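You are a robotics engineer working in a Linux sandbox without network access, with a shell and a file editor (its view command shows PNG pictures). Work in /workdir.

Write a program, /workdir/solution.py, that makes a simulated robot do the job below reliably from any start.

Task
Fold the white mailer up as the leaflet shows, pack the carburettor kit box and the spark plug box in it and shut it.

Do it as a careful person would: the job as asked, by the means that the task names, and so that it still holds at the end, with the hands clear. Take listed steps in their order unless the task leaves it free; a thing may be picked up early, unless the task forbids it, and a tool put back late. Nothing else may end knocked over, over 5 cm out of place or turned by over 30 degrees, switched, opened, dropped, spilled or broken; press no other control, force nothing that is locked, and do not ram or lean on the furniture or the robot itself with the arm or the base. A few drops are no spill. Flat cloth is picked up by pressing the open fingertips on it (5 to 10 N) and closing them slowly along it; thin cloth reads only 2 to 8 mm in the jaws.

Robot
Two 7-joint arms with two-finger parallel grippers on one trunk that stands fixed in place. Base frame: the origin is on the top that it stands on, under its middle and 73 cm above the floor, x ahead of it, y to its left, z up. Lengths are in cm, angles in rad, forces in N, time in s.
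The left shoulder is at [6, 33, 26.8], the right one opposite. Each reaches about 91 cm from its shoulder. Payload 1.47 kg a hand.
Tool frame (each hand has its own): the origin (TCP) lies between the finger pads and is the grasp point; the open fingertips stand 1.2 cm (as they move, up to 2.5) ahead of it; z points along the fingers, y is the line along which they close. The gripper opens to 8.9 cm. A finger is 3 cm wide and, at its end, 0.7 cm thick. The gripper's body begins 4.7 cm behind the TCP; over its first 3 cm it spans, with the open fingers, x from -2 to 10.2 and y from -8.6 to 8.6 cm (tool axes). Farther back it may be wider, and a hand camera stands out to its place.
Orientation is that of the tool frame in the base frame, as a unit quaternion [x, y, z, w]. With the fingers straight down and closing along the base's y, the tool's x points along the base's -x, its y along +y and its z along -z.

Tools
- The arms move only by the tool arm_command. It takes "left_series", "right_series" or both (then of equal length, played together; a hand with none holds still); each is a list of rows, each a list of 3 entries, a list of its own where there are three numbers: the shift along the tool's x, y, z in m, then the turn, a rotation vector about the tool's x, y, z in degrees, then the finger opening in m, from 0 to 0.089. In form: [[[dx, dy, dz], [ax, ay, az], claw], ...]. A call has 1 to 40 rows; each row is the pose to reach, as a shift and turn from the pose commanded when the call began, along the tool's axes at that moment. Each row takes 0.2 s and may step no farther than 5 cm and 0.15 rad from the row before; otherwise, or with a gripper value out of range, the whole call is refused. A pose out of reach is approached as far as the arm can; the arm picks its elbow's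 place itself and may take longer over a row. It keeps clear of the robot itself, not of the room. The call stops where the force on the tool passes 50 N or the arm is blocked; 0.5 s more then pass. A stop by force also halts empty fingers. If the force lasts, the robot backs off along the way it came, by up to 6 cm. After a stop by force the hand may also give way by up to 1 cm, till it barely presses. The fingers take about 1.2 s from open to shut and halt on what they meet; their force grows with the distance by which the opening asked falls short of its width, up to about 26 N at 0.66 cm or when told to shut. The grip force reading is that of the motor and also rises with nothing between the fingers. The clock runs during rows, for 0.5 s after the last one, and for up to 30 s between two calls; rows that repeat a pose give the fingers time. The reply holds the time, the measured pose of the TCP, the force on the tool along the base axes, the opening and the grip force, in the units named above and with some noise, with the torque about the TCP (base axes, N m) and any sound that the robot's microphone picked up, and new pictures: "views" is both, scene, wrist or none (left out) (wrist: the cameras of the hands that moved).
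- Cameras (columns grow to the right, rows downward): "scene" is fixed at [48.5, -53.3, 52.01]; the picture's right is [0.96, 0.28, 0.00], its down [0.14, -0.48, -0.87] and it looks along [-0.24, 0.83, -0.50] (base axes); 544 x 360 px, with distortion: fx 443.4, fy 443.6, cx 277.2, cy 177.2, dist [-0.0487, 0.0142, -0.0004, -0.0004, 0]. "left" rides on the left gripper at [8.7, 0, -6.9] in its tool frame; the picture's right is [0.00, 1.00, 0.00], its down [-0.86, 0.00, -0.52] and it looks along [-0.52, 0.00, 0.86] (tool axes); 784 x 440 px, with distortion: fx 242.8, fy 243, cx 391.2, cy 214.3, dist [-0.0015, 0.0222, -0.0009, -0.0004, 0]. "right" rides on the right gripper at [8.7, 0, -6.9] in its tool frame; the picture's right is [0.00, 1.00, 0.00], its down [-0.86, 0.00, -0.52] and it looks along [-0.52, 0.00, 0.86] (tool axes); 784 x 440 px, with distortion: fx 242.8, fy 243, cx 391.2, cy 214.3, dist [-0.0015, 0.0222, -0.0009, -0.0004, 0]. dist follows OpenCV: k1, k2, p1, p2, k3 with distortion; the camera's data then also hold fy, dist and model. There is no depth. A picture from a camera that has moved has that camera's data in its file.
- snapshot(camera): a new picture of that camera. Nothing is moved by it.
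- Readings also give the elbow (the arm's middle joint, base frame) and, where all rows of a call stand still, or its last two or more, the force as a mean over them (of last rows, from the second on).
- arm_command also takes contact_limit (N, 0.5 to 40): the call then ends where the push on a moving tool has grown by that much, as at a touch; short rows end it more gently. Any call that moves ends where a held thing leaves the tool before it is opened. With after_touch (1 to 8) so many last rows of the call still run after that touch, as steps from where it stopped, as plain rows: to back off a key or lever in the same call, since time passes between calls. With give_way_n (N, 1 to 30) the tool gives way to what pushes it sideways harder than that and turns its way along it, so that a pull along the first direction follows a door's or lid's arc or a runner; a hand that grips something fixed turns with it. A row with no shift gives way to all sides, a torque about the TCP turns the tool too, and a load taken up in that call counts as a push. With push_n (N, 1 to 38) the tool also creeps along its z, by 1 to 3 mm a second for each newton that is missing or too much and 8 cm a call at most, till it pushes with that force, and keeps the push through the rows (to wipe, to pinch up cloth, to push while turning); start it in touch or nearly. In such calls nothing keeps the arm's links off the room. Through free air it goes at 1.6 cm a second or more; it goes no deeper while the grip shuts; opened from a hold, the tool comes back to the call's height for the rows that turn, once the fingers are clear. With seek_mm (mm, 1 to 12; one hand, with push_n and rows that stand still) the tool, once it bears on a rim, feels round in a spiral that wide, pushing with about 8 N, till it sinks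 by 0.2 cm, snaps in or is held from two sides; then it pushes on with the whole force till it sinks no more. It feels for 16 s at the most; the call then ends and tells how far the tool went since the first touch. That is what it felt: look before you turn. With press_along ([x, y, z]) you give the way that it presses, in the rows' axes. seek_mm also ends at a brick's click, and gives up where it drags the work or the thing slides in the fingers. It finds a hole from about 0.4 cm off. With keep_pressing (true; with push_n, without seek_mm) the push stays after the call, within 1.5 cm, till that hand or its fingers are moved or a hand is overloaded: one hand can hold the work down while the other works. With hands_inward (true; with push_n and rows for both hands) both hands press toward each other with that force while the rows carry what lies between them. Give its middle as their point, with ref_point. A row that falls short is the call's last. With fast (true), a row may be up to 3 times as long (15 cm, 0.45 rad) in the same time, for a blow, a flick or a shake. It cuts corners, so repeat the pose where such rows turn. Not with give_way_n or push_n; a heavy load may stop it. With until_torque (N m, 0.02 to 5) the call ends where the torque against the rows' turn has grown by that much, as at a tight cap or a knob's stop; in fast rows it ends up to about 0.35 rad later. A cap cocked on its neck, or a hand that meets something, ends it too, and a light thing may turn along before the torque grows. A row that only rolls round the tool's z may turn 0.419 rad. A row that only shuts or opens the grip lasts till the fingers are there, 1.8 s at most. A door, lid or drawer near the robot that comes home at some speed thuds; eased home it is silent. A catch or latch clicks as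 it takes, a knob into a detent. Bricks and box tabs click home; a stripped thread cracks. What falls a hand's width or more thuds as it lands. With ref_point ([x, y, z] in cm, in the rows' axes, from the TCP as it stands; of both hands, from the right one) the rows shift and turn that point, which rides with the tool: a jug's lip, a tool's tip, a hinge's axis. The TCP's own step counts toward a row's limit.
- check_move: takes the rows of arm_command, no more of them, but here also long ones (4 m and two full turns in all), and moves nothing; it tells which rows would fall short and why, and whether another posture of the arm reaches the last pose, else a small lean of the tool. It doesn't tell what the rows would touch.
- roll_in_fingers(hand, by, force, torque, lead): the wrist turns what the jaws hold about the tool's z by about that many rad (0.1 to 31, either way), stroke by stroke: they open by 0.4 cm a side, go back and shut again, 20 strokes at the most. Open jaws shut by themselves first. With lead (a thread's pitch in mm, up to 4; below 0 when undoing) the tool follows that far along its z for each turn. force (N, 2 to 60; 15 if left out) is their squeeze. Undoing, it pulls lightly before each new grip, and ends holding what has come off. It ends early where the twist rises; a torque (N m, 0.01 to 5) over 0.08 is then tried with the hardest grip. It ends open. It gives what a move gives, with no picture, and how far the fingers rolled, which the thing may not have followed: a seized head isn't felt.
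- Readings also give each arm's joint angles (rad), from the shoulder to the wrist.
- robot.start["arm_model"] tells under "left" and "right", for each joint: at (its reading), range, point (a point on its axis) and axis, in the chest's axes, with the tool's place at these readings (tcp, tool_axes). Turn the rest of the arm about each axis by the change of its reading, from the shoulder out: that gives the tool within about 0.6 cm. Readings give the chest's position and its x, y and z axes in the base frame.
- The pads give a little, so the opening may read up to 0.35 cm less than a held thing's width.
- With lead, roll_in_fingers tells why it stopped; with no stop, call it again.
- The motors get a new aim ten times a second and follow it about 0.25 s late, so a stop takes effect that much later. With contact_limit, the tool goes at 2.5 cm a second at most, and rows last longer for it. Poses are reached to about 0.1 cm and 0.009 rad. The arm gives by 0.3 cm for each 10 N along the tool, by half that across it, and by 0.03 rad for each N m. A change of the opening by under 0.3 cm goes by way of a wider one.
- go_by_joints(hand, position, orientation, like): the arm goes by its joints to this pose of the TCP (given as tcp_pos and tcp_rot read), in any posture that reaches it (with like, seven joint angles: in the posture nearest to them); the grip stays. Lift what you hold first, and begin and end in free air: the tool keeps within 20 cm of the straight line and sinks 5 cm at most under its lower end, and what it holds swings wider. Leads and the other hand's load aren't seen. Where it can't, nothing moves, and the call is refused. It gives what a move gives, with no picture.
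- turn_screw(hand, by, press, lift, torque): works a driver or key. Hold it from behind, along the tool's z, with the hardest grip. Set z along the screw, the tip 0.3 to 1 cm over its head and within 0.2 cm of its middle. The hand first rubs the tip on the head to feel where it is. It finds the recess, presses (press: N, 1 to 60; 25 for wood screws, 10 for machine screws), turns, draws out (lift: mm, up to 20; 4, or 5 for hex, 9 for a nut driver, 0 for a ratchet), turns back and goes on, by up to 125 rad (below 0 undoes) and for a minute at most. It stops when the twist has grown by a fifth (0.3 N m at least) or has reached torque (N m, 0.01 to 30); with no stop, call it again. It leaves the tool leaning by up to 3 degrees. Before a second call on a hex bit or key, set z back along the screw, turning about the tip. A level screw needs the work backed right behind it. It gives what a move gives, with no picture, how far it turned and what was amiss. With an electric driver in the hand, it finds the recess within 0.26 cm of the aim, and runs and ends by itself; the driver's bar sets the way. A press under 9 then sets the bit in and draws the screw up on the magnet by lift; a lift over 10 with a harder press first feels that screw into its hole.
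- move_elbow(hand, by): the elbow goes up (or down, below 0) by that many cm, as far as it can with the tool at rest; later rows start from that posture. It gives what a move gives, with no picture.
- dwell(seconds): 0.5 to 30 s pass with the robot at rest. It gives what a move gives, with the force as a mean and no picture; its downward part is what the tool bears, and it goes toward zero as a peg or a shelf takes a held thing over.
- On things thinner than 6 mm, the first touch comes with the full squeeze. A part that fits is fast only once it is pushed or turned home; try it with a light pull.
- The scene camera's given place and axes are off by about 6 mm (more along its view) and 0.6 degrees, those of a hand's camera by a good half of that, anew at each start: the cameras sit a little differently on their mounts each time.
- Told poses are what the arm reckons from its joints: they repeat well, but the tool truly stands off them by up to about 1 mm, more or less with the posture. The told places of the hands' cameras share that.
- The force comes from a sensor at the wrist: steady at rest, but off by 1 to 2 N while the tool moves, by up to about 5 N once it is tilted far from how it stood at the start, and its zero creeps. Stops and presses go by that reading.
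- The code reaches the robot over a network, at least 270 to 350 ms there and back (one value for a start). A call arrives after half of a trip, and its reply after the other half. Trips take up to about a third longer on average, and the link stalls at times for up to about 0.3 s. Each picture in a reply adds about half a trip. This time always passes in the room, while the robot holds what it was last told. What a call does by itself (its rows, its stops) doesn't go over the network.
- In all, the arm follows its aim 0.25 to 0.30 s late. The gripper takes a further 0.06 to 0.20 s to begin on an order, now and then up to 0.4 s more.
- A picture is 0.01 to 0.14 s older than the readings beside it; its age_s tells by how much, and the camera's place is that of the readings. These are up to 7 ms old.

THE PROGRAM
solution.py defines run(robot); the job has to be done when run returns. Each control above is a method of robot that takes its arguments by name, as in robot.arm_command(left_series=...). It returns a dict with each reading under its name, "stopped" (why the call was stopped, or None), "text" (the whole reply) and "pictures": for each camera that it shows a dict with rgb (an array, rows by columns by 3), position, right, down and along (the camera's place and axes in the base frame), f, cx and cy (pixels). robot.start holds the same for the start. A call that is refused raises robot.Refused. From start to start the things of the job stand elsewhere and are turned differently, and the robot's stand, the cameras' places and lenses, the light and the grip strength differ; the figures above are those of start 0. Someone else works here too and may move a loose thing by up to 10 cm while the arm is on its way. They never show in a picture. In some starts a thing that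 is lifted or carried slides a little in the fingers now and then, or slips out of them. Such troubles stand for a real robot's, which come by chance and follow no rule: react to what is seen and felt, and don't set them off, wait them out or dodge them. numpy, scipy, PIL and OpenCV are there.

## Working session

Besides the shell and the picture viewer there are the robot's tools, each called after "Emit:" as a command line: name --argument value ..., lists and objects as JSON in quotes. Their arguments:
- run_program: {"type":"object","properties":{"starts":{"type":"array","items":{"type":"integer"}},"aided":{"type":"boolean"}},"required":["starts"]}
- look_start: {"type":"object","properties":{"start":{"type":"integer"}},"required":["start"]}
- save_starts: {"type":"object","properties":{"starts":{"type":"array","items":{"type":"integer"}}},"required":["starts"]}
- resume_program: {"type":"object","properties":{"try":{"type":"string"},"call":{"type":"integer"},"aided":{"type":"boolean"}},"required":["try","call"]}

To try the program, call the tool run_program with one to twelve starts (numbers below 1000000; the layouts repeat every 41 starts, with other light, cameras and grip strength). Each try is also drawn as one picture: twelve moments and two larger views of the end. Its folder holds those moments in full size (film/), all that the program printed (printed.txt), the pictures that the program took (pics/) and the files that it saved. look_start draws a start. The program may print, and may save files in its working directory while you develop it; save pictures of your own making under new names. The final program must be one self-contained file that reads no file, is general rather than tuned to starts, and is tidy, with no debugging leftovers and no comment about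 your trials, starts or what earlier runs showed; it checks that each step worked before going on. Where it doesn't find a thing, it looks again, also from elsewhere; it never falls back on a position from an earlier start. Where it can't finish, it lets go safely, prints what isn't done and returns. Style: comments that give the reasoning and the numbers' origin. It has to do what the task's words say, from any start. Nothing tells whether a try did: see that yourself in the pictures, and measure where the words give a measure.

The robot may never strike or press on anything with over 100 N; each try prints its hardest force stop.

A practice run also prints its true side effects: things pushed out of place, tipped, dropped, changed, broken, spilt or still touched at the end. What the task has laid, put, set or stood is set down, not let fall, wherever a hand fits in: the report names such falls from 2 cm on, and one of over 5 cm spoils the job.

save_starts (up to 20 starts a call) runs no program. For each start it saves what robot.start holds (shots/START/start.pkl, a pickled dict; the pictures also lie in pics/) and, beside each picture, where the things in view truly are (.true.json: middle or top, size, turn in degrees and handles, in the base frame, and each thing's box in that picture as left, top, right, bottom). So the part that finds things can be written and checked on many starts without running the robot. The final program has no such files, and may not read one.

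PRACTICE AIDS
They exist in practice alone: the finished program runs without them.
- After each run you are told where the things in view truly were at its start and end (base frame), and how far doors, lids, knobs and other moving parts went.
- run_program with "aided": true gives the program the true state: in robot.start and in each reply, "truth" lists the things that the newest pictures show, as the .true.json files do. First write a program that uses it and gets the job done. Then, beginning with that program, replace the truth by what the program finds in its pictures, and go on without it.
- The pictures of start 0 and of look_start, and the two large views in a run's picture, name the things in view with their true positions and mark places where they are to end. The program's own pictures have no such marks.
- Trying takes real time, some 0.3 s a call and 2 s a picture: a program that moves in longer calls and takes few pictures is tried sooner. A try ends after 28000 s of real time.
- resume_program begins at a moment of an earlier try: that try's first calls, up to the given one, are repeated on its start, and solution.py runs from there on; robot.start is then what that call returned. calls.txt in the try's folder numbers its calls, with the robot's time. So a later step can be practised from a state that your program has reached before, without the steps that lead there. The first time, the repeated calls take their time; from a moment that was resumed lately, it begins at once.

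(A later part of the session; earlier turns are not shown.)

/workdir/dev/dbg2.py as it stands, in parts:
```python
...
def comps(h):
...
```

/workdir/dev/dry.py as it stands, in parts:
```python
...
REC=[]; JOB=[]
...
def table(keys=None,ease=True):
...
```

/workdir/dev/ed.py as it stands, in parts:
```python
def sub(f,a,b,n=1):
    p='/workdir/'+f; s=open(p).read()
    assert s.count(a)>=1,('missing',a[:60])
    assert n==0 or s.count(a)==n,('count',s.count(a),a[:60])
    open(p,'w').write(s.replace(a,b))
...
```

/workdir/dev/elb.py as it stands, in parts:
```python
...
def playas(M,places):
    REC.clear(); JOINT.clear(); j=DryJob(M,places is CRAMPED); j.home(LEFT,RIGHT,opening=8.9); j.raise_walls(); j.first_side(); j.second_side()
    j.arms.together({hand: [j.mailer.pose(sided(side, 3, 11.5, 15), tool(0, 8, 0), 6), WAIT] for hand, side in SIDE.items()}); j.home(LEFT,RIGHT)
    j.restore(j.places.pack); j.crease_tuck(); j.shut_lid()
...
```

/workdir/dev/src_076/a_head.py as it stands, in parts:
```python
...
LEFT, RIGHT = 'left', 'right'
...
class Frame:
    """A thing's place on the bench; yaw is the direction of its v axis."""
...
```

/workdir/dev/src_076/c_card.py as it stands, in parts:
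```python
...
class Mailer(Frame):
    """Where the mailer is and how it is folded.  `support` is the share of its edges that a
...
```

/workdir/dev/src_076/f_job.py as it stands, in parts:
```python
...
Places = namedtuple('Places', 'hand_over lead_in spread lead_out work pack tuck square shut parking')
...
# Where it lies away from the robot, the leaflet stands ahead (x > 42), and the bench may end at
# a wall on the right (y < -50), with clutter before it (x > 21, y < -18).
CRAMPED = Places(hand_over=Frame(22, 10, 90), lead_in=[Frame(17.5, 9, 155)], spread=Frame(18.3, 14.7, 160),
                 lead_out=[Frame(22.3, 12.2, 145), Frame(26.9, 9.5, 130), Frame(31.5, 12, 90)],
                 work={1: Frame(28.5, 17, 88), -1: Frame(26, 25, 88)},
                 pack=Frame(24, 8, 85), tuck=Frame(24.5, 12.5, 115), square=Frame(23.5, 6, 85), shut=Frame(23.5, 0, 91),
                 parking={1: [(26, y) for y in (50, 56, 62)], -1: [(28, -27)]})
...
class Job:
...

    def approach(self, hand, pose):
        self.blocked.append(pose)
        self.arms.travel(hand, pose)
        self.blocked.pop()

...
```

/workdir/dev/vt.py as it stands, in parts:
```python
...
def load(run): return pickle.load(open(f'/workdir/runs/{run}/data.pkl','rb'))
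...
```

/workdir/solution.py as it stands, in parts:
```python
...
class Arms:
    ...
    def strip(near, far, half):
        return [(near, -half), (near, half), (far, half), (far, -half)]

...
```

```bash
cd /workdir/dev; grep -n "def table" -A42 dry.py; cat > dbg5.py <<'E'
from dbg2 import *
import elb
for kw in ({},dict(lead_in=[Frame(16.3,9,155),Frame(17.0,14.2,160)]),dict(lead_in=[Frame(16.3,9,155),Frame(17.3,14.2,160)],spread=Frame(18.0,14.5,160)),dict(lead_in=[Frame(16,8,152),Frame(17,13,160)],spread=Frame(18.3,14.7,160))):
    print(kw and {k:[(*x.o[:2],x.yaw) for x in (v if isinstance(v,list) else [v])] for k,v in kw.items()}); P=elb.CRAMPED=elb.CRAMPED._replace(**kw); playas(Mailer(20,13,80,{}),P); REC[:]=REC; comps(LEFT); table(ease=False)
E
timeout 300 python dbg5.py | cut -c1-250 | grep -E '^\{|crease_walls|raise_walls'
```

```text
52:def table(keys=None,ease=True):
53-    out={}; A=DryArms(FR); last={}
54-    for i,(w,hs,aim,M) in enumerate(REC):
55-        if not out or list(out)[-1][0]!=w: out[w,i]={}
56-        o=out[list(out)[-1]]
57-        def put(k,v): o[k]=min(o.get(k,99),v)
58-        for h in hs:
59-            P,r=hand_pts(aim[h])
60-            for k,f in OBST.items(): put(k+h[0],(f(P)-r).min())
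61-            if ease and (h not in last or np.linalg.norm(last[h].p-aim[h].p)>2 or np.abs(last[h].R-aim[h].R).max()>.2): put('e'+h[0],A.model[h].ease(aim[h])*10); last[h]=aim[h]
62-        E=M.world(M.edges())
63-        for k,f in OBST.items(): put(k+'m',f(E).min())
64-        up=E[E[:,2]>1]
65-        if len(up): put('pole',capsule_gaps([(p,p,0) for p in up],POLE+COLUMN[LEFT]+COLUMN[RIGHT]).min())
66-    for (w,i),o in out.items():
67-        bad={k:round(v,1) for k,v in o.items() if v<(1.2 if k[0]!='e' else .5) and (keys is None or k[0] in 'ep' or k[:-1] in keys)}
68-        if bad: print(w,' '.join(f'{k}={v}' for k,v in bad.items()))
69-def play(M,pack=True):
70-    REC.clear(); j=DryJob(M,True); j.home(LEFT,RIGHT,opening=8.9); j.raise_walls(); j.first_side(); j.second_side()
71-    j.restore(j.places.pack)
72-    for kind,c in((CARBURETTOR_KIT,(26,56,90)),(SPARK_PLUG,(26,62,90)),(CARBURETTOR_KIT,(28,-27,90))):
73-        j.cartons[kind]=Carton(*c,kind)
74-        def pick(kind,plan):
75-            e,h,c,g,goal=plan(j.cartons[kind]); print('pack ease',round(e,2),h,g); j.arms.travel(h,j.carton_grip(c,*g)); return h,c,g,goal
76-        j.pick=pick; j.put_in(kind); j.home(LEFT,RIGHT)
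77-    j.crease_tuck(); j.shut_lid(); return j
78-if __name__=='__main__':
79-    import time
80-    for n,M in((10,Mailer(14.8,-1.2,-80,{})),(23,Mailer(9.6,15.1,-82,{})),(38,Mailer(15.4,14.7,-61,{}))):
81-        REC.clear(); j=DryJob(M); j.home(LEFT,RIGHT,opening=8.9); ps=j.plan_stroke
82-        def p(pv):
83-            t=time.time(); b=ps(pv); print(n,round(b[0]),b[1],np.round(b[2][0].p),np.round(b[2][-1].p),np.round(b[4][:,2],2),round(time.time()-t,1),'s'); return b
84-        j.plan_stroke=p; j.turn_blank(); print(j.mailer.o,j.mailer.yaw)
85-        j.raise_walls(); table([f'L{n}']+['B']*(n>10))
86-    play(Mailer(22,13,80,{})); table()
{}
   l crease_walls {'j4': (0.9, [25, 19, 6])}
crease_walls<raise_walls L10m=0.7 L23m=-0.1 L38m=0.6
press<crease_walls<raise_walls L10m=0.7 L23m=-0.1 L38m=0.6
crease_walls<raise_walls L10m=0.7 L23m=-0.1 L38m=0.6
home<crease_walls<raise_walls L10m=0.7 L23m=-0.1 L38m=0.6
crease_walls<raise_walls L10m=0.7 L23m=-0.1 L38m=0.6
{'lead_in': [(np.float64(16.3), np.float64(9.0), 155), (np.float64(17.0), np.float64(14.2), 160)]}
   l crease_walls {'j4': (0.7, [24, 18, 5])}
crease_walls<raise_walls L10m=0.7 L23m=-0.1 L38m=0.6
press<crease_walls<raise_walls L10m=0.7 L23m=-0.1 L38m=0.6
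crease_walls<raise_walls L10m=0.7 L23m=-0.1 L38m=0.6
home<crease_walls<raise_walls L10m=0.7 L23m=-0.1 L38m=0.6
crease_walls<raise_walls L10m=0.7 L23m=-0.1 L38m=0.6
{'lead_in': [(np.float64(16.3), np.float64(9.0), 155), (np.float64(17.3), np.float64(14.2), 160)], 'spread': [(np.float64(18.0), np.float64(14.5), 160)]}
   l crease_walls {'j4': (0.7, [24, 18, 5])}
crease_walls<raise_walls L10m=0.9 L23m=0.2 L38m=0.8
press<crease_walls<raise_walls L10m=0.9 L23m=0.2 L38m=0.8
crease_walls<raise_walls L10m=0.9 L23m=0.2 L38m=0.8
home<crease_walls<raise_walls L10m=0.9 L23m=0.2 L38m=0.8
crease_walls<raise_walls L10m=0.9 L23m=0.2 L38m=0.8
{'lead_in': [(np.float64(16.0), np.float64(8.0), 152), (np.float64(17.0), np.float64(13.0), 160)], 'spread': [(np.float64(18.3), np.float64(14.7), 160)]}
   l crease_walls {'j4': (0.9, [25, 19, 6])}
crease_walls<raise_walls L10m=0.7 L23m=-0.1 L38m=0.6
press<crease_walls<raise_walls L10m=0.7 L23m=-0.1 L38m=0.6
crease_walls<raise_walls L10m=0.7 L23m=-0.1 L38m=0.6
home<crease_walls<raise_walls L10m=0.7 L23m=-0.1 L38m=0.6
crease_walls<raise_walls L10m=0.7 L23m=-0.1 L38m=0.6
```

```bash
cd /workdir/dev; sed -n 28,51p dry.py; python - <<'E'
import pickle
for r in ('076_start23','076_start38','076_start10'):
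    for d in pickle.load(open(f'/workdir/runs/{r}/data.pkl','rb')):
        t=d['truth'].get('leaflet')
        if t: print(t); break
E
sed -i 's/comps(LEFT); table/comps(LEFT); REC[:]=REC[:[i for i,r in enumerate(REC) if "first_side" in r[0]][0]]; table/' dbg5.py; timeout 300 python dbg5.py | cut -c1-250 | grep -vE '^ +l (take|car|let|fold|raise_f|roll|lat|press_|shut|first|sec|pack|crease_t|home|enter)'
```

```text
        Job.__init__(s,FR); s.arms=DryArms(FR); s.arms.job=s; JOB[:]=[s]; s.go=s.arms.go; s.mailer=M; s.places=ROOMY if sin(M.yaw)>0 and not cramped else CRAMPED
        if s.places is CRAMPED: s.arms.mind_wall(-50.3)
    def look(s,*h,**k): return s.mailer
    def pinches(s,h,*a): return s.arms.aim[h].claw==0 and s.arms.aim[h].p[2]<20
    def holds(s,*a): return True
    def press(s,hand,u,v,axes,force): s.go(hand,s.mailer.pose([u,v,.3+tip_reach(axes,Z)],axes))
    def push_on(s,*a): return 0
    def press_top(s,side,width,force,idle): s.go(HAND[side],s.astride(side,1.2,width))
    def make_room(s): pass
    def carry(s,hand,panel,*goals):
        M,a=s.mailer,s.arms.aim[hand]
        for g in goals: s.mailer=g; s.go(hand,M.riding(panel,a,g))
def leaflet_gap(P,c,yaw):
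    F=Frame(*c,yaw); L=F.local(P)   # u points to the robot
    a=np.array([9.65,0]); b=np.array([-9.65,26.5]); q=L[:,[0,2]]; n=np.array([26.5,19.3])/np.hypot(26.5,19.3)
    d=np.maximum((q-a)@n,q[:,1]-26.5); s=np.abs(L[:,1])-21
    return np.where((d>0)&(s>0),np.hypot(d,s),np.maximum(d,s))
def box_gap(P,c,half):
    o=np.abs(P-c)-half; return np.linalg.norm(np.maximum(o,0),axis=1)+np.minimum(o.max(1),0)
OBST={'L10':lambda P:leaflet_gap(P,(51.9,5),-85),'L23':lambda P:leaflet_gap(P,(52.3,22.4),-99),'L38':lambda P:leaflet_gap(P,(52.1,15.8),-99),
      'B':lambda P:box_gap(P,np.array([32.5,-33,0]),np.array([11.5,15,8.5]))}
def hand_pts(p):
    C=hand_capsules(p); f=np.linspace(0,1,4)[:,None]
    return np.vstack([a+(b-a)*f for a,b,r in C]),np.repeat([r for a,b,r in C],4)
{'name': 'leaflet', 'centre': [52.3, 22.4, 13.3], 'size': [42.0, 19.3, 26.5], 'yaw': -99.0, 'tilt': 0, 'foot_top_z': [0.0, 26.5]}
{'name': 'leaflet', 'centre': [52.1, 15.8, 13.3], 'size': [42.0, 19.3, 26.5], 'yaw': -99.0, 'tilt': 0, 'foot_top_z': [0.0, 26.5]}
{'name': 'leaflet', 'centre': [51.9, 5.0, 13.3], 'size': [42.0, 19.3, 26.5], 'yaw': -85.0, 'tilt': 0, 'foot_top_z': [0.0, 26.5]}
{}
   l crease_walls {'j4': (0.9, [25, 19, 6])}
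crease_walls<raise_walls L10m=0.7 L23m=-0.1 L38m=0.6
press<crease_walls<raise_walls L10m=0.7 L23m=-0.1 L38m=0.6
crease_walls<raise_walls L10m=0.7 L23m=-0.1 L38m=0.6
home<crease_walls<raise_walls L10m=0.7 L23m=-0.1 L38m=0.6
crease_walls<raise_walls L10m=0.7 L23m=-0.1 L38m=0.6
{'lead_in': [(np.float64(16.3), np.float64(9.0), 155), (np.float64(17.0), np.float64(14.2), 160)]}
   l crease_walls {'j4': (0.7, [24, 18, 5])}
crease_walls<raise_walls L10m=0.7 L23m=-0.1 L38m=0.6
press<crease_walls<raise_walls L10m=0.7 L23m=-0.1 L38m=0.6
crease_walls<raise_walls L10m=0.7 L23m=-0.1 L38m=0.6
home<crease_walls<raise_walls L10m=0.7 L23m=-0.1 L38m=0.6
crease_walls<raise_walls L10m=0.7 L23m=-0.1 L38m=0.6
{'lead_in': [(np.float64(16.3), np.float64(9.0), 155), (np.float64(17.3), np.float64(14.2), 160)], 'spread': [(np.float64(18.0), np.float64(14.5), 160)]}
   l crease_walls {'j4': (0.7, [24, 18, 5])}
crease_walls<raise_walls L10m=0.9 L23m=0.2 L38m=0.8
press<crease_walls<raise_walls L10m=0.9 L23m=0.2 L38m=0.8
crease_walls<raise_walls L10m=0.9 L23m=0.2 L38m=0.8
home<crease_walls<raise_walls L10m=0.9 L23m=0.2 L38m=0.8
crease_walls<raise_walls L10m=0.9 L23m=0.2 L38m=0.8
{'lead_in': [(np.float64(16.0), np.float64(8.0), 152), (np.float64(17.0), np.float64(13.0), 160)], 'spread': [(np.float64(18.3), np.float64(14.7), 160)]}
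   l crease_walls {'j4': (0.9, [25, 19, 6])}
crease_walls<raise_walls L10m=0.7 L23m=-0.1 L38m=0.6
press<crease_walls<raise_walls L10m=0.7 L23m=-0.1 L38m=0.6
crease_walls<raise_walls L10m=0.7 L23m=-0.1 L38m=0.6
home<crease_walls<raise_walls L10m=0.7 L23m=-0.1 L38m=0.6
crease_walls<raise_walls L10m=0.7 L23m=-0.1 L38m=0.6
```

```bash
cd /workdir/dev; python - <<'E'
from ed import *
sub(J,"""# a wall on the right (y < -50), with clutter before it (x > 21, y < -18).
CRAMPED = Places(hand_over=Frame(22, 10, 90), lead_in=[Frame(17.5, 9, 155)], spread=Frame(18.3, 14.7, 160),
""","""# a wall on the right (y < -50), with clutter before it (x > 21, y < -18).  The blank is turned
# close to the robot, so that its flap cannot hook the leaflet's end.
CRAMPED = Places(hand_over=Frame(22, 10, 90), lead_in=[Frame(16.3, 9, 155), Frame(17.1, 14.2, 160)], spread=Frame(18, 14.5, 160),
""")
sub(J,"""    def approach(self, hand, pose):
""","""    def approach(self, hand, pose):
        \"\"\"Travel to a pose; should that fail, the pose stays listed as blocked.\"\"\"
""")
E
cd ..; cat src/a_head.py src/b_arms.py
```

```text
"""Fold a roll-end mailer, pack two small boxes in it and shut it.

Lengths are in cm, angles in degrees and forces in N unless a name says otherwise.
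Places on the mailer are given in its own frame: the origin lies under the middle of its
floor, u points to the front wall, v along that wall and z up.  The left hand works on the
+v side and the right hand on the -v side; `side` is +1 or -1 accordingly.
"""
import itertools
import re
from collections import namedtuple
from contextlib import suppress

import cv2
import numpy as np
from scipy.ndimage import map_coordinates
from scipy.spatial.transform import Rotation

LEFT, RIGHT = 'left', 'right'
HAND = {1: LEFT, -1: RIGHT}
SIDE = {LEFT: 1, RIGHT: -1}
X, Y, Z = np.eye(3)


class Failed(Exception):
    """A step did not work."""


def need(ok, why):
    if not ok:
        raise Failed(why)


# ---------------------------------------------------------------- geometry

Pose = namedtuple('Pose', 'p R claw')       # TCP, tool axes, finger opening; None keeps the last
WAIT = Pose(None, None, None)


def claw(opening):
    return Pose(None, None, opening)


def sin(angle):
    return np.sin(np.radians(angle))


def cos(angle):
    return np.cos(np.radians(angle))


def wrap(angle):
    return (angle + 180) % 360 - 180


def unit(v):
    return np.asarray(v, float) / np.linalg.norm(v)


def units(rows):
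    return rows / (np.linalg.norm(rows, axis=-1, keepdims=True) + 1e-9)


def dots(first, second):
    return (first * second).sum(-1)


def rot(axis, angle):
    return Rotation.from_rotvec(unit(axis) * np.radians(angle)).as_matrix()


def slope(angle):
    """The direction that rises by this angle from +u toward +z."""
    return np.array([cos(angle), 0, sin(angle)])


def steps(start, end, most):
    """Even steps of at most this size, without the start."""
    return np.linspace(start, end, int(np.ceil(abs(end - start) / most)) + 1)[1:]


def sided(side, u, v, z):
    return np.array([u, side * v, z], float)


def tool(camera, lean=0, toward=0):
    """Tool axes: fingers down, the camera on the side `camera`, the wrist leaning `toward`."""
    x = np.array([cos(camera), sin(camera), 0])
    return rot([-sin(toward), cos(toward), 0], lean) @ np.column_stack([x, np.cross(-Z, x), -Z])


def tip_ahead(opening):
    """How far the fingertips stand ahead of the TCP: they swing on 5.5 cm links, from the
    stated 1.2 cm when open to 2.5 cm."""
    return np.sqrt(5.5 ** 2 - (opening / 2 - 0.9) ** 2) - 3.0


def tip_reach(axes, direction):
    """How far the corner of the shut fingertips (3 x 1.3 cm) stands out in a direction."""
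    return 1.5 * abs(direction @ axes[:, 0]) + 0.65 * abs(direction @ axes[:, 1])


def backed(pose, distance):
    return pose._replace(p=pose.p - distance * pose.R[:, 2])


def raised(pose, height):
    return pose._replace(p=pose.p + height * Z)


class Frame:
    """A thing's place on the bench; yaw is the direction of its v axis."""

    def __init__(self, x, y, yaw):
        self.o = np.array([x, y, 0.0])
        self.yaw = yaw
        self.R = rot(Z, yaw - 90)

    def world(self, points):
        return self.o + np.asarray(points, float) @ self.R.T

    def local(self, points):
        return (np.asarray(points, float) - self.o) @ self.R

    def pose(self, tips, axes, width=0, opening=None):
        """The pose with the middle of the fingertips, `width` apart, at `tips`.  `opening` is
        what the fingers are told, where that differs from the width because they grip."""
        axes = self.R @ axes
        return Pose(self.world(tips) - axes[:, 2] * tip_ahead(width), axes,
                    width if opening is None else opening)

    def carried(self, pose, to):
        """Where a pose goes when it rides along with this frame to another."""
        return Pose(to.world(self.local(pose.p)), to.R @ self.R.T @ pose.R, pose.claw)

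    def swung(self, pose, pivot, axis, angle):
        """A pose turned about a line of this frame."""
        turn, pivot = rot(self.R @ axis, angle), self.world(pivot)
        return Pose(pivot + turn @ (pose.p - pivot), turn @ pose.R, pose.claw)

    def way_to(self, goal, *later):
        turn = wrap(goal.yaw - self.yaw)
        count = int(max(abs(turn) / 5, np.linalg.norm(goal.o - self.o) / 2)) + 1
        way = [Frame(*(self.o + (goal.o - self.o) * f)[:2], self.yaw + turn * f) for f in np.linspace(0, 1, count + 1)[1:]]
        return way + goal.way_to(*later) if later else way

    def near(self, other, distance, angle):
        return np.linalg.norm(self.o - other.o) < distance and abs(wrap(self.yaw - other.yaw)) < angle


def segment_gaps(a, b, c, d):
    """Distances between the segments a-b and c-d; the arrays broadcast."""
    e, f, w = b - a, d - c, a - c
    ee, ff, ef, ew, fw = dots(e, e) + 1e-9, dots(f, f) + 1e-9, dots(e, f), dots(e, w), dots(f, w)
    s = np.clip((ef * fw - ew * ff) / (ee * ff - ef * ef + 1e-9), 0, 1)
    t = np.clip((ef * s + fw) / ff, 0, 1)
    s = np.clip((ef * t - ew) / ee, 0, 1)
    return np.linalg.norm(w + s[..., None] * e - t[..., None] * f, axis=-1)


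# ---------------------------------------------------------------- the arms

# The robot's body as capsules (end, end, radius), sized from the pictures: the pole between
# the arms with its foot and bracket, and the column under each shoulder.
POLE = [((0, 0, 0), (0, 0, 90), 1.8), ((0, 0, 0), (0, 0, 4), 4.5), ((-7, 0, 11), (5, 0, 11), 2.8)]
COLUMN = {hand: [((6, 33 * side, 0), (6, 33 * side, 27), 5.0), ((6, 33 * side, -4), (6, 33 * side, -3), 7.0)]
          for hand, side in SIDE.items()}


def hand_capsules(pose, with_camera=True):
    tip, half = tip_ahead(pose.claw), pose.claw / 2
    parts = [((0, -2.5, -7.4), (0, 2.5, -7.4), 3.1), ((0, 0, -11), (0, 0, -25), 4.8)]
    if with_camera:
        parts.append(((9.1, 0, -8.1), (6, 0, -10), 2.0))
    for s in (1, -1):
        knuckle = (0, s * (4.6 + 0.76 * half), -4.3 - 0.12 * half ** 2)
        parts += [((x, s * (half + 0.4), tip - 0.5), (x, s * (half + 0.7), tip - 4.5), 0.9) for x in (-0.8, 0.8)]
        parts += [((0, s * (half + 1), tip - 4.5), knuckle, 1.2), (knuckle, (0, s * 4, -8.5), 1.2)]
    return [(pose.p + pose.R @ a, pose.p + pose.R @ b, r) for a, b, r in parts]


def capsule_gaps(first, second):
    a, b, r = (np.array(column, float) for column in zip(*first))
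    c, d, s = (np.array(column, float) for column in zip(*second))
    return segment_gaps(a[:, None], b[:, None], c, d) - r[:, None] - s


class ArmModel:
    """The kinematics that the robot tells, to choose postures and to judge reach."""

    def __init__(self, hand, told, chest):
        self.hand, self.told, self.chest = hand, told, np.array(chest, float)
        self.limits = np.array(told['range'])
        self.wall = -np.inf         # the y of a wall that may stand on the right

    def forward(self, angles):
        """The tool's place and axes, and a point and the direction of each joint's axis."""
        turn, shift, points, axes = np.eye(3), self.chest, [], []
        for axis, point, change in zip(self.told['axis'], self.told['point'], np.asarray(angles) - self.told['at']):
            points.append(turn @ point + shift)
            axes.append(turn @ unit(axis))
            step = rot(axis, np.degrees(change))
            turn, shift = turn @ step, turn @ (point - step @ point) + shift
        return (turn @ self.told['tcp'] + shift, turn @ np.transpose(self.told['tool_axes']),
                np.array(points), np.array(axes))

    def posture(self, pose, start=None):
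        """Joint angles (rad) for a pose, with the elbow up; None where they are not found.
        From the angles `start` the wrist turns on the short way, even past its end."""
        q = start
        if start is None:
            way = pose.p - self.chest - self.told['point'][0]
            q = np.array([np.arctan2(way[1], way[0]) * self.told['axis'][0][2], -0.2, 0, 2.0, 0, 1.3, 0])
            q[6] = max(np.linspace(-3, 3, 13), key=lambda a: np.trace(self.forward([*q[:6], a])[1].T @ pose.R))
        for count in range(60):
            p, R, points, axes = self.forward(q)
            miss = np.r_[(pose.p - p) / 30, Rotation.from_matrix(pose.R @ R.T).as_rotvec()]
            if count > 15 and np.linalg.norm(miss) < 0.003:
                return q if start is not None else np.r_[q[:6], np.radians(wrap(np.degrees(q[6])))]
            jacobian = np.vstack([np.cross(axes, p - points).T / 30, axes.T])
            inverse = jacobian.T @ np.linalg.inv(jacobian @ jacobian.T + 1e-3 * np.eye(6))
            untwist = -q * [0, 0, 0.3, 0, 0.1, 0, 0]
            housing = points[3] - 7.5 * axes[3]
            untwist[:3] += 0.003 * max(0, self.wall + 16 - housing[1]) * np.cross(axes[:3], housing - points[:3])[:, 1]
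            step = inverse @ miss + (np.eye(7) - inverse @ jacobian) @ untwist
            q = q + step * min(1, 0.3 / (np.abs(step).max() + 1e-9))
        return None

    def capsules(self, angles):
        p, R, points, _ = self.forward(angles)
        return [(points[1], points[2], 6.0), (points[3], points[4], 5.5), (points[4], p - 24 * R[:, 2], 5.0)]

    def wall_gap(self, angles):
        """The elbow's housing stands out 13 cm to the right."""
        p, _, points, axes = self.forward(angles)
        return min((points[3] - 7.5 * axes[3])[1] - 5.5, p[1] - 11, points[4][1] - 8) - self.wall

    def ease(self, *poses):
        """The margin with which a run of poses is reached, below 0 where it is not: the least
        of the joints' distances from their ends (rad) and the gaps to the body (10 cm as 1).
        The robot keeps its links some 2 cm off its body, and its hands 3 cm off the columns."""
        other, margins, q = COLUMN[HAND[-SIDE[self.hand]]], [], None
        for pose in poses:
            q = self.posture(pose, q)
            if q is None:
                return -1.0
            margins += [(q - self.limits[:, 0]).min(), (self.limits[:, 1] - q).min(), (self.wall_gap(q) - 1) / 10,
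                        (capsule_gaps(self.capsules(q), POLE + other).min() - 2) / 10,
                        capsule_gaps(hand_capsules(pose), POLE).min() / 10,
                        (capsule_gaps(hand_capsules(pose), other + COLUMN[self.hand]).min() - 3) / 10]
        return min(margins)


class Arms:
    """Moves the hands along poses in the base frame."""

    def __init__(self, robot):
        self.robot = robot
        self.reading = robot.start
        self.heard = ''
        self.model = {hand: ArmModel(hand, robot.start['arm_model'][hand], robot.start['chest position'])
                      for hand in SIDE}
        self.aim = {hand: self.pose(hand) for hand in SIDE}
        # Each hand waits high above its own side of the bench.
        self.home = {hand: Pose(np.array([30.0, 36 * side, 24]), tool(0), None) for hand, side in SIDE.items()}
        self.gate = {}

    def mind_wall(self, y):
        """With its hand held farther out, the right elbow does not swing back toward a wall.
        The gate keeps the hand's way to and from there short of the leaflet."""
        self.model[RIGHT].wall = y
        self.home[RIGHT] = Pose(np.array([50.0, -29, 25]), tool(0), None)
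        self.gate[RIGHT] = Pose(np.array([43.0, -14, 27]), tool(0), None)

    def pose(self, hand):
        return Pose(np.array(self.reading[hand + '_tcp_pos'], float),
                    Rotation.from_quat(self.reading[hand + '_tcp_rot']).as_matrix(), self.opening(hand))

    def opening(self, hand):
        return min(8.9, self.reading[hand + '_opening'])

    def force(self, hand):
        return np.array(self.reading[hand + '_contact_force'], float)

    def capsules(self, looking=None):
        """The whole robot as it stands, less the camera that is looking."""
        parts = list(POLE)
        for hand in SIDE:
            parts += COLUMN[hand] + self.model[hand].capsules(self.reading[hand + '_joint angles'])
            parts += hand_capsules(self.pose(hand), hand != looking)
        return parts

    def gap_between(self, poses):
        """The room between each arm's links and the other arm and hand, with the hands at these poses."""
        postures = {hand: self.model[hand].posture(pose) for hand, pose in poses.items()}
        if any(q is None for q in postures.values()):
            return -10
        (links, hand), (other_links, other_hand) = ((self.model[name].capsules(postures[name]), hand_capsules(pose))
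                                                    for name, pose in poses.items())
        return min(capsule_gaps(links, other_links + other_hand).min(), capsule_gaps(hand, other_links).min())

    def go(self, hand, *poses, step=4.0, **options):
        """Go through the poses, in rows of at most `step` cm.  False if a contact_limit ended it."""
        return self.together({hand: poses}, step, **options)

    def together(self, ways, step=4.0, **options):
        paths = {hand: self.cut(self.aim[hand], poses, step) for hand, poses in ways.items()}
        length = max(map(len, paths.values()))
        paths = {hand: path + path[-1:] * (length - len(path)) for hand, path in paths.items()}
        holding = [hand for hand, path in paths.items() if self.aim[hand].claw == path[-1].claw == 0 and self.opening(hand) > 0.15]
        for first in range(0, length, 40):
            self.reading = self.robot.arm_command(**options, **{
                hand + '_series': self.rows(hand, path[first:first + 40]) for hand, path in paths.items()})
            self.heard += self.reading['text']
            stopped, arrived = self.reading['stopped'], not self.reading['stopped']
            for hand, path in paths.items():
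                self.aim[hand] = aim = path[first:first + 40][-1]
                short = f'{hand} hand out of reach' in self.reading['text'] and np.linalg.norm(self.pose(hand).p - aim.p)
                if stopped or short > 0.2:
                    self.aim[hand] = self.pose(hand)._replace(claw=aim.claw)
                arrived &= short < 1
            if stopped and 'held thing left' in stopped:
                # A flap that slides off a pushing finger gives this stop too; then go on.
                need(all(self.opening(hand) > 0.1 for hand in holding), 'what was held slipped out of the fingers')
                row = first + int(re.search(r'row (\d+)', stopped).group(1))
                return self.together({hand: path[min(row, length) - 1:] for hand, path in paths.items()}, step, **options)
            if stopped and 'as was asked' in stopped:
                return False
            need(arrived, stopped or 'a hand cannot reach its place')
        return True

    def dwell(self, seconds):
        self.reading = self.robot.dwell(seconds=seconds)

    @staticmethod
    def cut(start, poses, step):
        path = []
        for pose in poses:
            pose = Pose(*(old if new is None else new for old, new in zip(start, pose)))
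            turn = Rotation.from_matrix(start.R.T @ pose.R).as_rotvec()
            count = int(np.ceil(max(np.linalg.norm(pose.p - start.p) / step, np.linalg.norm(turn) / 0.13, 1)))
            path += [Pose(start.p + (pose.p - start.p) * f, start.R @ Rotation.from_rotvec(turn * f).as_matrix(), pose.claw)
                     for f in np.linspace(0, 1, count + 1)[1:]]
            start = pose
        return path

    def rows(self, hand, path):
        p, R, _ = self.aim[hand]
        return [[(R.T @ (pose.p - p) / 100).tolist(), Rotation.from_matrix(R.T @ pose.R).as_rotvec(degrees=True).tolist(),
                 float(np.clip(pose.claw / 100, 0, 0.089))] for pose in path]

    def travel(self, hand, pose):
        """Go through free air by the joints.  That also undoes the twist which the elbow and
        the wrist gather over many rows.  Where the robot finds no way, go by the waiting place."""
        gate = self.gate.get(hand)
        if gate and (pose.p[1] - gate.p[1]) * (self.aim[hand].p[1] - gate.p[1]) < 0:
            self.by_joints(hand, gate)
        if not self.by_joints(hand, pose):
            need(self.by_joints(hand, self.home[hand]) and self.by_joints(hand, pose),
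                 f'the {hand} hand cannot go to {np.round(pose.p)}')
        if pose.claw not in (None, self.aim[hand].claw):
            self.go(hand, claw(pose.claw))

    def by_joints(self, hand, pose):
        q = self.model[hand].posture(pose)
        try:
            self.reading = self.robot.go_by_joints(hand=hand, position=pose.p.tolist(), like=None if q is None else q.tolist(),
                                                   orientation=Rotation.from_matrix(pose.R).as_quat().tolist())
        except self.robot.Refused:
            return False
        stopped = self.reading['stopped']
        self.aim[hand] = (self.pose(hand) if stopped else pose)._replace(claw=self.aim[hand].claw)
        need(not stopped, f'the {hand} hand met something on its way')
        return True
```

```bash
cd /workdir; cat src/c_card.py src/d_eyes.py
```

```text
# ---------------------------------------------------------------- the things' shapes

# Measured on the flat blank.  The card is 0.3 thick and folds about its middle.
CARD = 0.15                                 # half the thickness
HALF_DEPTH, HALF_WIDTH, HEIGHT = 5.15, 9.3, 6.3
LID_DEPTH, WING_HINGE, EAR_HINGE = 9.95, 8.2, 8.95

Panel = namedtuple('Panel', 'parent outline')       # the outline begins with the hinge


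def make_panels():
    def strip(near, far, half):
        return [(near, -half), (near, half), (far, half), (far, -half)]

    panels = {'floor': Panel(None, strip(-HALF_DEPTH, HALF_DEPTH, HALF_WIDTH)),
              'front': Panel('floor', strip(HALF_DEPTH, 11.45, EAR_HINGE)),
              'back': Panel('floor', strip(-HALF_DEPTH, -11.45, EAR_HINGE)),
              'lid': Panel('back', strip(-11.45, -21.4, WING_HINGE)),
              'tuck': Panel('lid', [(-21.4, -7.75), (-21.4, 7.75), (-25.2, 7.75), (-26.55, 7.15), (-27.1, 5.8),
                                    (-27.1, -5.8), (-26.55, -7.15), (-25.2, -7.75)])}
    ear = [(11.3, EAR_HINGE), (5.5, EAR_HINGE), (5.5, 13.75), (9.6, 13.75), (11.15, 11.25)]
    one_side = {'front ear': ('front', ear),
                'back ear': ('back', [(-u, v) for u, v in ear]),
                'wing': ('lid', [(-20.8, WING_HINGE), (-11.7, WING_HINGE), (-12.15, 10.05), (-13.55, 12),
                                 (-16.05, 13.6), (-18.9, 13.6)]),
                'outer': ('floor', [(u, v) for v, u in strip(HALF_WIDTH, 15.6, 5.27)]),
                'top': ('outer', [(u, v) for v, u in strip(15.6, 16.25, 4.9)]),
                'inner': ('top', [(u, v) for v, u in strip(16.25, 22.45, 4.77)])}
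    for side in HAND:
        for name, (parent, outline) in one_side.items():
            panels[name, side] = Panel(parent if parent in panels else (parent, side), [(u, side * v) for u, v in outline])
    return {name: Panel(parent, np.array([(u, v, CARD) for u, v in outline])) for name, (parent, outline) in panels.items()}


PANELS = make_panels()


def inward_normals(outline):
    normals = np.cross(Z, np.roll(outline, -1, 0) - outline)
    normals /= np.linalg.norm(normals, axis=1)[:, None]
    return normals * np.sign((outline.mean(0) - outline[0]) @ normals[0])


def folded(folds):
    """Each panel's turn and shift in the mailer's frame, for fold angles by panel name."""
    placed = {'floor': (np.eye(3), np.zeros(3))}
    for name, (parent, outline) in list(PANELS.items())[1:]:
        turn, shift = placed[parent]
        if folds.get(name):
            bend = rot(np.cross(inward_normals(outline)[0], Z), folds[name])
            turn, shift = turn @ bend, turn @ (outline[0] - bend @ outline[0]) + shift
        placed[name] = turn, shift
    return tuple(np.array(column) for column in zip(*placed.values()))


def make_edges():
    """Points every 0.4 cm on the flat blank's cut edges and creases: the panel's number, the
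    place, the direction into the panel, and for a crease the number of the panel beyond."""
    names, rows = list(PANELS), []
    hinges = np.array([panel.outline[:2] for panel in list(PANELS.values())[1:]])
    for number, (parent, outline) in enumerate(PANELS.values()):
        for corner, (a, b, inward) in enumerate(zip(outline, np.roll(outline, -1, 0), inward_normals(outline))):
            count = int(np.linalg.norm(b - a) / 0.4)
            for point in a + (b - a) * (np.arange(count)[:, None] + 0.5) / count:
                if parent and corner == 0:
                    rows.append((number, point, inward, names.index(parent)))
                elif segment_gaps(point, point, hinges[:, 0], hinges[:, 1]).min() > 0.1:
                    in_notch = point[0] > 11.4 and abs(point[1]) < 1.1
                    rows += [] if in_notch else [(number, point, inward, -1)]
    return tuple(np.array(column) for column in zip(*rows))


EDGE_PANEL, EDGE_POINT, EDGE_INWARD, EDGE_BEYOND = make_edges()


def turned(turns, vectors):
    return np.einsum('nij,nj->ni', turns, vectors)


class Mailer(Frame):
    """Where the mailer is and how it is folded.  `support` is the share of its edges that a
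    picture showed where they should be."""

    def __init__(self, x, y, yaw, folds):
        super().__init__(x, y, yaw)
        self.folds, self.support = dict(folds), 0.0

    def at(self, frame, folds=()):
        return Mailer(*frame.o[:2], frame.yaw, {**self.folds, **dict(folds)})

    def changed(self, change, loose=()):
        return self.at(Frame(*self.o[:2] + change[:2], self.yaw + change[2]),
                       {name: self.folds.get(name, 0) + by for name, by in zip(loose, change[3:])})

    def panel(self, name):
        """The turn and shift that take a panel from the flat blank to its place in this frame."""
        turns, shifts = folded(self.folds)
        number = list(PANELS).index(name)
        return turns[number], shifts[number]

    def point_on(self, name, flat_point):
        turn, shift = self.panel(name)
        return turn @ flat_point + shift

    def pinch(self, name, flat_tips, flat_axes, opening=0):
        """The pose that has a panel between the fingers; the grip is given on the flat blank."""
        return self.pose(self.point_on(name, flat_tips), self.panel(name)[0] @ flat_axes, max(opening, 2 * CARD), opening)

    def riding(self, name, pose, to):
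        """Where a hand that holds a panel goes when the mailer is moved and folded as `to`."""
        (turn, shift), (new_turn, new_shift) = self.panel(name), to.panel(name)
        change = new_turn @ turn.T
        return Pose(to.world(change @ (self.local(pose.p) - shift) + new_shift), to.R @ change @ self.R.T @ pose.R, pose.claw)

    def bent(self, folds):
        return self.at(self, folds)

    def edges(self):
        turns, shifts = folded(self.folds)
        return turned(turns[EDGE_PANEL], EDGE_POINT) + shifts[EDGE_PANEL]

    def edges_seen_from(self, eye):
        """The edges that show: their numbers, the offset from the card's middle to the line
        that is seen, the direction across that line toward the card, and whether the card
        ends there (else it is a ridge between two faces)."""
        turns, shifts = folded(self.folds)
        points = self.edges()
        inward, normal = turned(turns[EDGE_PANEL], EDGE_INWARD), turns[EDGE_PANEL][:, :, 2]
        beyond = turned(turns[EDGE_BEYOND], -EDGE_INWARD)
        ray = units(self.local(eye) - points)
        across = units(np.cross(ray, np.cross(normal, inward)))
        across *= np.sign(dots(across, inward))[:, None]

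        crease = EDGE_BEYOND >= 0
        rim = crease & (dots(across, beyond) > 0)
        face = np.where(crease[:, None], units(inward + beyond), normal)
        offset = CARD * np.where(rim[:, None], -across, face * np.sign(dots(face, ray))[:, None])
        shows = np.where(crease, dots(inward, beyond) > -cos(30), dots(across, inward) > 0.15)
        shows &= ~self.hides(points + offset, ray)
        return np.flatnonzero(shows), offset[shows], across[shows], (~crease | rim)[shows]

    def hides(self, points, rays):
        """Whether a panel lies on the rays from these points (in the mailer's frame)."""
        hidden = np.zeros(len(points), bool)
        for turn, shift, panel in zip(*folded(self.folds), PANELS.values()):
            start, way = (points - shift) @ turn, rays @ turn
            run = (CARD - start[:, 2]) / (way[:, 2] + 1e-9)
            normals = inward_normals(panel.outline)
            inside = ((start + run[:, None] * way) @ normals.T - dots(panel.outline, normals)).min(1)
            hidden |= (run > 0.2) & (inside > -0.1)
        return hidden

    @staticmethod
    def tint(view):
        """The card is hardly ever as warm in colour as the bench, and mostly brighter."""
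        return -view.warmth / 0.4 + 0.3 * view.light


# The two things to pack, as measured: length, width and height, and which way their colour
# differs from the bench's.
Kind = namedtuple('Kind', 'name size warm')
CARBURETTOR_KIT = Kind('carburettor kit box', (8.0, 4.8, 1.8), 1)
SPARK_PLUG = Kind('spark plug box', (8.2, 2.4, 2.1), -1)


class Carton(Frame):
    """A small box lying flat, with its length along u."""

    def __init__(self, x, y, yaw, kind, lift=0.0):
        super().__init__(x, y, yaw)
        self.kind, self.lift, self.support = kind, lift, 0.0
        self.length, self.width, self.height = kind.size
        along = np.linspace(-0.9, 0.9, 12)[:, None]
        self.faces = np.repeat([(a * first, b * second) for first, second in ((Y, Z), (X, Z), (X, Y))
                                for a in (1, -1) for b in (1, -1)], len(along), 0)
        self.way = np.cross(self.faces[:, 0], self.faces[:, 1])
        self.unit_points = self.faces.sum(1) + self.way * np.tile(along, (12, 1))

    def at(self, frame):
        return Carton(*frame.o[:2], frame.yaw, self.kind, self.lift)

    def changed(self, change, loose=()):
        return self.at(Frame(*self.o[:2] + change[:2], self.yaw + change[2]))

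    def edges(self):
        return (self.unit_points + Z) * self.kind.size / 2 + self.lift * Z

    def edges_seen_from(self, eye):
        ray = units(self.local(eye) - self.edges())
        shows = np.flatnonzero(np.maximum(dots(ray, self.faces[:, 0]), dots(ray, self.faces[:, 1])) > 0)
        across = units(np.cross(ray, self.way))
        across *= -np.sign(dots(across, self.faces.sum(1)))[:, None]
        ends = dots(ray, self.faces[:, 0]) * dots(ray, self.faces[:, 1]) < 0
        return shows, np.zeros((len(shows), 3)), across[shows], ends[shows]

    def gaps(self, points):
        """How far points on the bench are from its footprint."""
        outside = np.abs(self.local(points)[:, :2]) - np.array(self.kind.size[:2]) / 2
        return np.linalg.norm(np.maximum(outside, 0), axis=1)

    def tint(self, view):
        return self.kind.warm * view.warmth / 0.6


# ---------------------------------------------------------------- seeing

class View:
    """A hand camera's picture.  `error` is how the camera truly sits off its told place:
    a shift (cm) and a turn (degrees) along its own axes."""

    def __init__(self, hand, picture, robot_parts, error):
        self.hand, self.picture, self.error = hand, picture, error
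        self.parts = [np.array(column, float) for column in zip(*robot_parts)]
        self.told_axes = np.column_stack([picture['right'], picture['down'], picture['along']])
        # Logarithms make an edge as strong in the shade as in the light.
        colour = np.log(picture['rgb'].astype(np.float32) + 8)
        self.light = cv2.GaussianBlur(colour.mean(2), (0, 0), 0.7)
        self.warmth = cv2.GaussianBlur(colour[:, :, 0] - colour[:, :, 2], (0, 0), 0.9)
        self.bench_warmth = np.median(np.r_[self.warmth[self.warmth > 0.3], 0.7])

    @property
    def eye(self):
        return self.picture['position'] + self.told_axes @ self.error[:3]

    def project(self, points, error=None):
        error = self.error if error is None else error
        seen = ((points - self.picture['position']) @ self.told_axes - error[:3]) \
            @ Rotation.from_rotvec(error[3:], degrees=True).as_matrix()
        depth = np.maximum(seen[..., 2], 0.1)
        x, y = np.clip(seen[..., 0] / depth, -2, 2), np.clip(seen[..., 1] / depth, -2, 2)
        k1, k2, p1, p2, k3 = self.picture['dist']
        r2 = x * x + y * y
        bulge = 1 + r2 * (k1 + r2 * (k2 + r2 * k3))
        return np.stack([self.picture['cx'] + self.picture['f'] * (x * bulge + 2 * p1 * x * y + p2 * (r2 + 2 * x * x)),
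                         self.picture['cy'] + self.picture['fy'] * (y * bulge + 2 * p2 * x * y + p1 * (r2 + 2 * y * y))], -1)

    def point_at(self, pixel, height):
        """Roughly where a pixel's ray comes down to a height."""
        x, y = (np.array(pixel) - [self.picture['cx'], self.picture['cy']]) / self.picture['f']
        ray = self.told_axes @ [*np.array([x, y]) / (1 + self.picture['dist'][1] * (x * x + y * y) ** 2 * 0.8), 1]
        return self.eye + ray * (height - self.eye[2]) / min(ray[2], -0.01)

    def inside(self, pixels):
        return ((pixels > 3) & (pixels < np.array(self.light.shape[::-1]) - 4)).all(-1)

    def sees(self, points):
        """Whether the points are in the picture with no part of the robot before them."""
        a, b, radius = self.parts
        return self.inside(self.project(points)) & (segment_gaps(points[:, None], self.eye, a, b) > radius).all(1)

    @staticmethod
    def sample(image, pixels):
        return map_coordinates(image, [pixels[..., 1], pixels[..., 0]], order=1, mode='nearest')


def search_places(views, thing, reach, turn, pitch):
    """The three likeliest places on a grid within `reach` cm and `turn` degrees: there, pairs
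    of points astride the thing's outline differ most in the thing's own tint."""
    shifts = np.arange(-reach, reach + 0.01, pitch)
    shifts = np.stack(np.meshgrid(shifts, shifts, [0.0]), -1).reshape(-1, 1, 3)
    turn_pitch = np.degrees(pitch / np.linalg.norm(thing.edges()[:, :2], axis=1).max()) * 1.3
    yaws = thing.yaw + np.linspace(-turn, turn, 2 * int(np.ceil(turn / turn_pitch)) + 1)
    scores = np.zeros((len(yaws), len(shifts)))
    for view in views:
        tint = thing.tint(view)
        for row, yaw in enumerate(yaws):
            turned_thing = thing.changed([0, 0, yaw - thing.yaw])
            numbers, offset, across, ends = turned_thing.edges_seen_from(view.eye)
            keep = np.flatnonzero(ends)[::int(3 * pitch) + 1]
            points = (thing.edges()[numbers] + offset)[keep]
            inner, outer = (view.project(turned_thing.world(points + s * pitch * across[keep]) + shifts) for s in (0.8, -0.8))
            step = np.clip(view.sample(tint, inner) - view.sample(tint, outer), -0.5, 1)
            scores[row] += (step * view.inside(inner) * view.inside(outer)).sum(1)
    found = []
    for index in np.argsort(-scores, axis=None)[:200]:
        row, column = np.unravel_index(index, scores.shape)
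        place = thing.changed([*shifts[column, 0, :2], yaws[row] - thing.yaw])
        if len(found) < 3 and not any(place.near(other, 2.1 * pitch, 2.1 * turn_pitch) for other in found):
            found.append(place)
    return found


def match_edges(view, thing, window):
    """Look across each edge that should show, `window` cm either way, for its line in the
    picture.  Gives the edges, the lines' normals (cm per px), the misses (cm) and weights."""
    numbers, offset, across, ends = thing.edges_seen_from(view.eye)
    points = thing.world(thing.edges()[numbers] + offset)
    keep = view.sees(points)
    numbers, offset, across, ends, points = (column[keep] for column in (numbers, offset, across @ thing.R.T, ends, points))
    pixels = view.project(points)
    along = units(view.project(points + 0.1 * np.cross(across, units(points - view.eye))) - pixels)
    normal = (view.project(points + 0.1 * across) - pixels) / 0.1
    normal -= along * dots(normal, along)[:, None]
    scale = np.linalg.norm(normal, axis=1)[:, None] + 1e-9
    normal /= scale

    span = np.maximum(window * scale, 2.5)
    grid = np.linspace(-1, 1, 21)
    line = pixels[:, None] + (span * grid)[..., None] * normal[:, None]
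    half = (np.maximum(1.0, span / 12) * normal)[:, None]
    light, warmth = (np.mean([view.sample(image, line + half + k * along[:, None])
                              - view.sample(image, line - half + k * along[:, None]) for k in (-2, 0, 2)], 0)
                     for image in (view.light, view.warmth))
    if isinstance(thing, Mailer):
        # The card's brown cut face lies beside its edge: prefer the step toward white.
        light, warmth = np.where(ends[:, None], [np.maximum(light, -0.5 * light), np.minimum(warmth, 0)], [light, 0 * warmth])
    strength = np.hypot(light, 1.5 * warmth)
    peaks = (strength[:, 1:-1] >= strength[:, :-2]) & (strength[:, 1:-1] >= strength[:, 2:])
    merit = peaks * strength[:, 1:-1] / (strength[:, 1:-1] + 0.1) * np.exp(-grid[1:-1] ** 2 / 2)
    best, row = merit.argmax(1) + 1, np.arange(len(points))
    before, top, after = (strength[row, best + k] for k in (-1, 0, 1))
    peak = grid[best] + 0.05 * np.clip((after - before) / (2 * top - before - after + 1e-9), -1, 1)
    weight = merit.any(1) * top ** 2 / (top ** 2 + 0.07 ** 2)
    return numbers, offset, normal / scale, peak * (span / scale)[:, 0], weight


def refine(views, thing, loose=(), calibrate=False, widest=1.0):
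    """Fit the place and the `loose` folds to the pictures' edges, in ever narrower windows.
    With `calibrate` the cameras' errors are fitted too, in place."""
    errors = {view.hand: view.error for view in views} if calibrate else {}
    own = 3 + len(loose)
    # The cameras' errors are expected to be about 0.4 cm and 0.4 degrees, as told.
    spread = np.r_[1, 1, 5, [8] * len(loose), [0.4] * 6 * len(errors)]
    for window in np.geomspace(widest, 0.15, 8):
        shapes = [thing] + [thing.changed(change, loose) for change in 0.1 * np.eye(own)]
        shapes = [(shape, shape.edges()) for shape in shapes]
        jacobian, misses, weights = [], [], []
        for view in views:
            numbers, offset, normal, miss, weight = match_edges(view, thing, window)
            points = [shape.world(edges[numbers] + offset) for shape, edges in shapes]
            moved = [view.project(p) for p in points[1:]]
            moved += [view.project(points[0], view.error + change * (hand == view.hand))
                      for hand in errors for change in 0.1 * np.eye(6)]
            jacobian.append(dots(np.array(moved) - view.project(points[0]), normal).T / 0.1)
            misses.append(miss)
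            weights.append(weight)
        jacobian, misses, weights = map(np.concatenate, (jacobian, misses, weights))
        change, so_far = np.zeros(len(spread)), np.concatenate([np.zeros(own), *errors.values()])
        for _ in range(5):
            # Neighbouring points share their errors, so each counts as if good to 0.3 cm only.
            trust = weights / (1 + ((misses - jacobian @ change) / (0.35 * window)) ** 2) / 0.3 ** 2
            change = np.linalg.solve((jacobian.T * trust) @ jacobian + np.diag(spread ** -2.0),
                                     jacobian.T @ (trust * misses) - so_far / spread ** 2)
        thing = thing.changed(change[:own], loose)
        for error, by in zip(errors.values(), change[own:].reshape(-1, 6)):
            error += by
    thing.support = (weights * (np.abs(misses - jacobian @ change) < 0.12)).sum() / max(len(weights), 60)
    return thing


def coloured(view, kind):
    """The pixels that have a carton's colour: far yellower than the bench, or blue."""
    if kind.warm < 0:
        return view.warmth < -0.5
    return view.warmth > view.bench_warmth + 0.55


def carton_guesses(view, kind):
    """Places about each patch of a carton's colour.  Where its top glares, a patch is one side only."""
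    mask = cv2.morphologyEx(np.uint8(coloured(view, kind)), cv2.MORPH_CLOSE, np.ones((5, 5)))
    _, _, stats, middles = cv2.connectedComponentsWithStats(mask)
    for area, middle in zip(stats[1:, cv2.CC_STAT_AREA], middles[1:]):
        place = view.point_at(middle, 1.4)
        # The area that its top would cover, seen squarely from this far along the view.
        depth = (place - view.eye) @ view.picture['along']
        share = area / (kind.size[0] * kind.size[1] * (view.picture['f'] / depth) ** 2)
        if 0.12 < share < 4 and -8 < place[0] < 55 and abs(place[1]) < 78:
            yield from search_places([view], Carton(*place[:2], 0, kind), 4.4, 90, 0.4)


def find_carton(views, kind, expected=None):
    """The best fit of a carton, or None."""
    found = []
    for view in views:
        mask = np.float32(coloured(view, kind))
        for guess in itertools.chain([expected] if expected else [], carton_guesses(view, kind)):
            carton = refine([view], guess, widest=0.6)
            corners = carton.edges()[carton.unit_points[:, 2] == 1]
            top, around = carton.world(corners * [0.8, 0.7, 1]), carton.world(corners * [1.5, 2.5, 1])
            inner, outer = (view.sample(mask, view.project(points)).mean() for points in (top, around))
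            # A fold of a blue shirt or the rim of a blue tray has no bench around it.
            on_bench = np.median(view.sample(view.warmth, view.project(around))) > 0.4 * view.bench_warmth
            if carton.support > (0.6 - 0.25 * inner if on_bench else 0.8) and outer < 0.35 and view.sees(top).mean() > 0.7:
                found.append((carton.support + 0.2 * inner - 0.006 * np.linalg.norm(carton.o - view.eye), carton))
                if guess is expected and carton.support > 0.8:
                    return carton
    return max(found, key=lambda entry: entry[0])[1] if found else None
```

```bash
cd /workdir; cat > dev/final.py <<'E'
import glob,ast
s='\n\n\n'.join(open(f).read().strip('\n') for f in sorted(glob.glob('/workdir/src/[a-z]_*.py')))+'\n'
ast.parse(s); open('/workdir/solution.py','w').write(s)
E
python dev/final.py; python -m pyflakes solution.py 2>/dev/null; wc solution.py; grep -n -iE "truth|open\(|debug|start [0-9]|run [0-9]" solution.py; rm -rf dev/src_077; cp -r src dev/src_077
```

```text
 1695 10995 91649 solution.py
```

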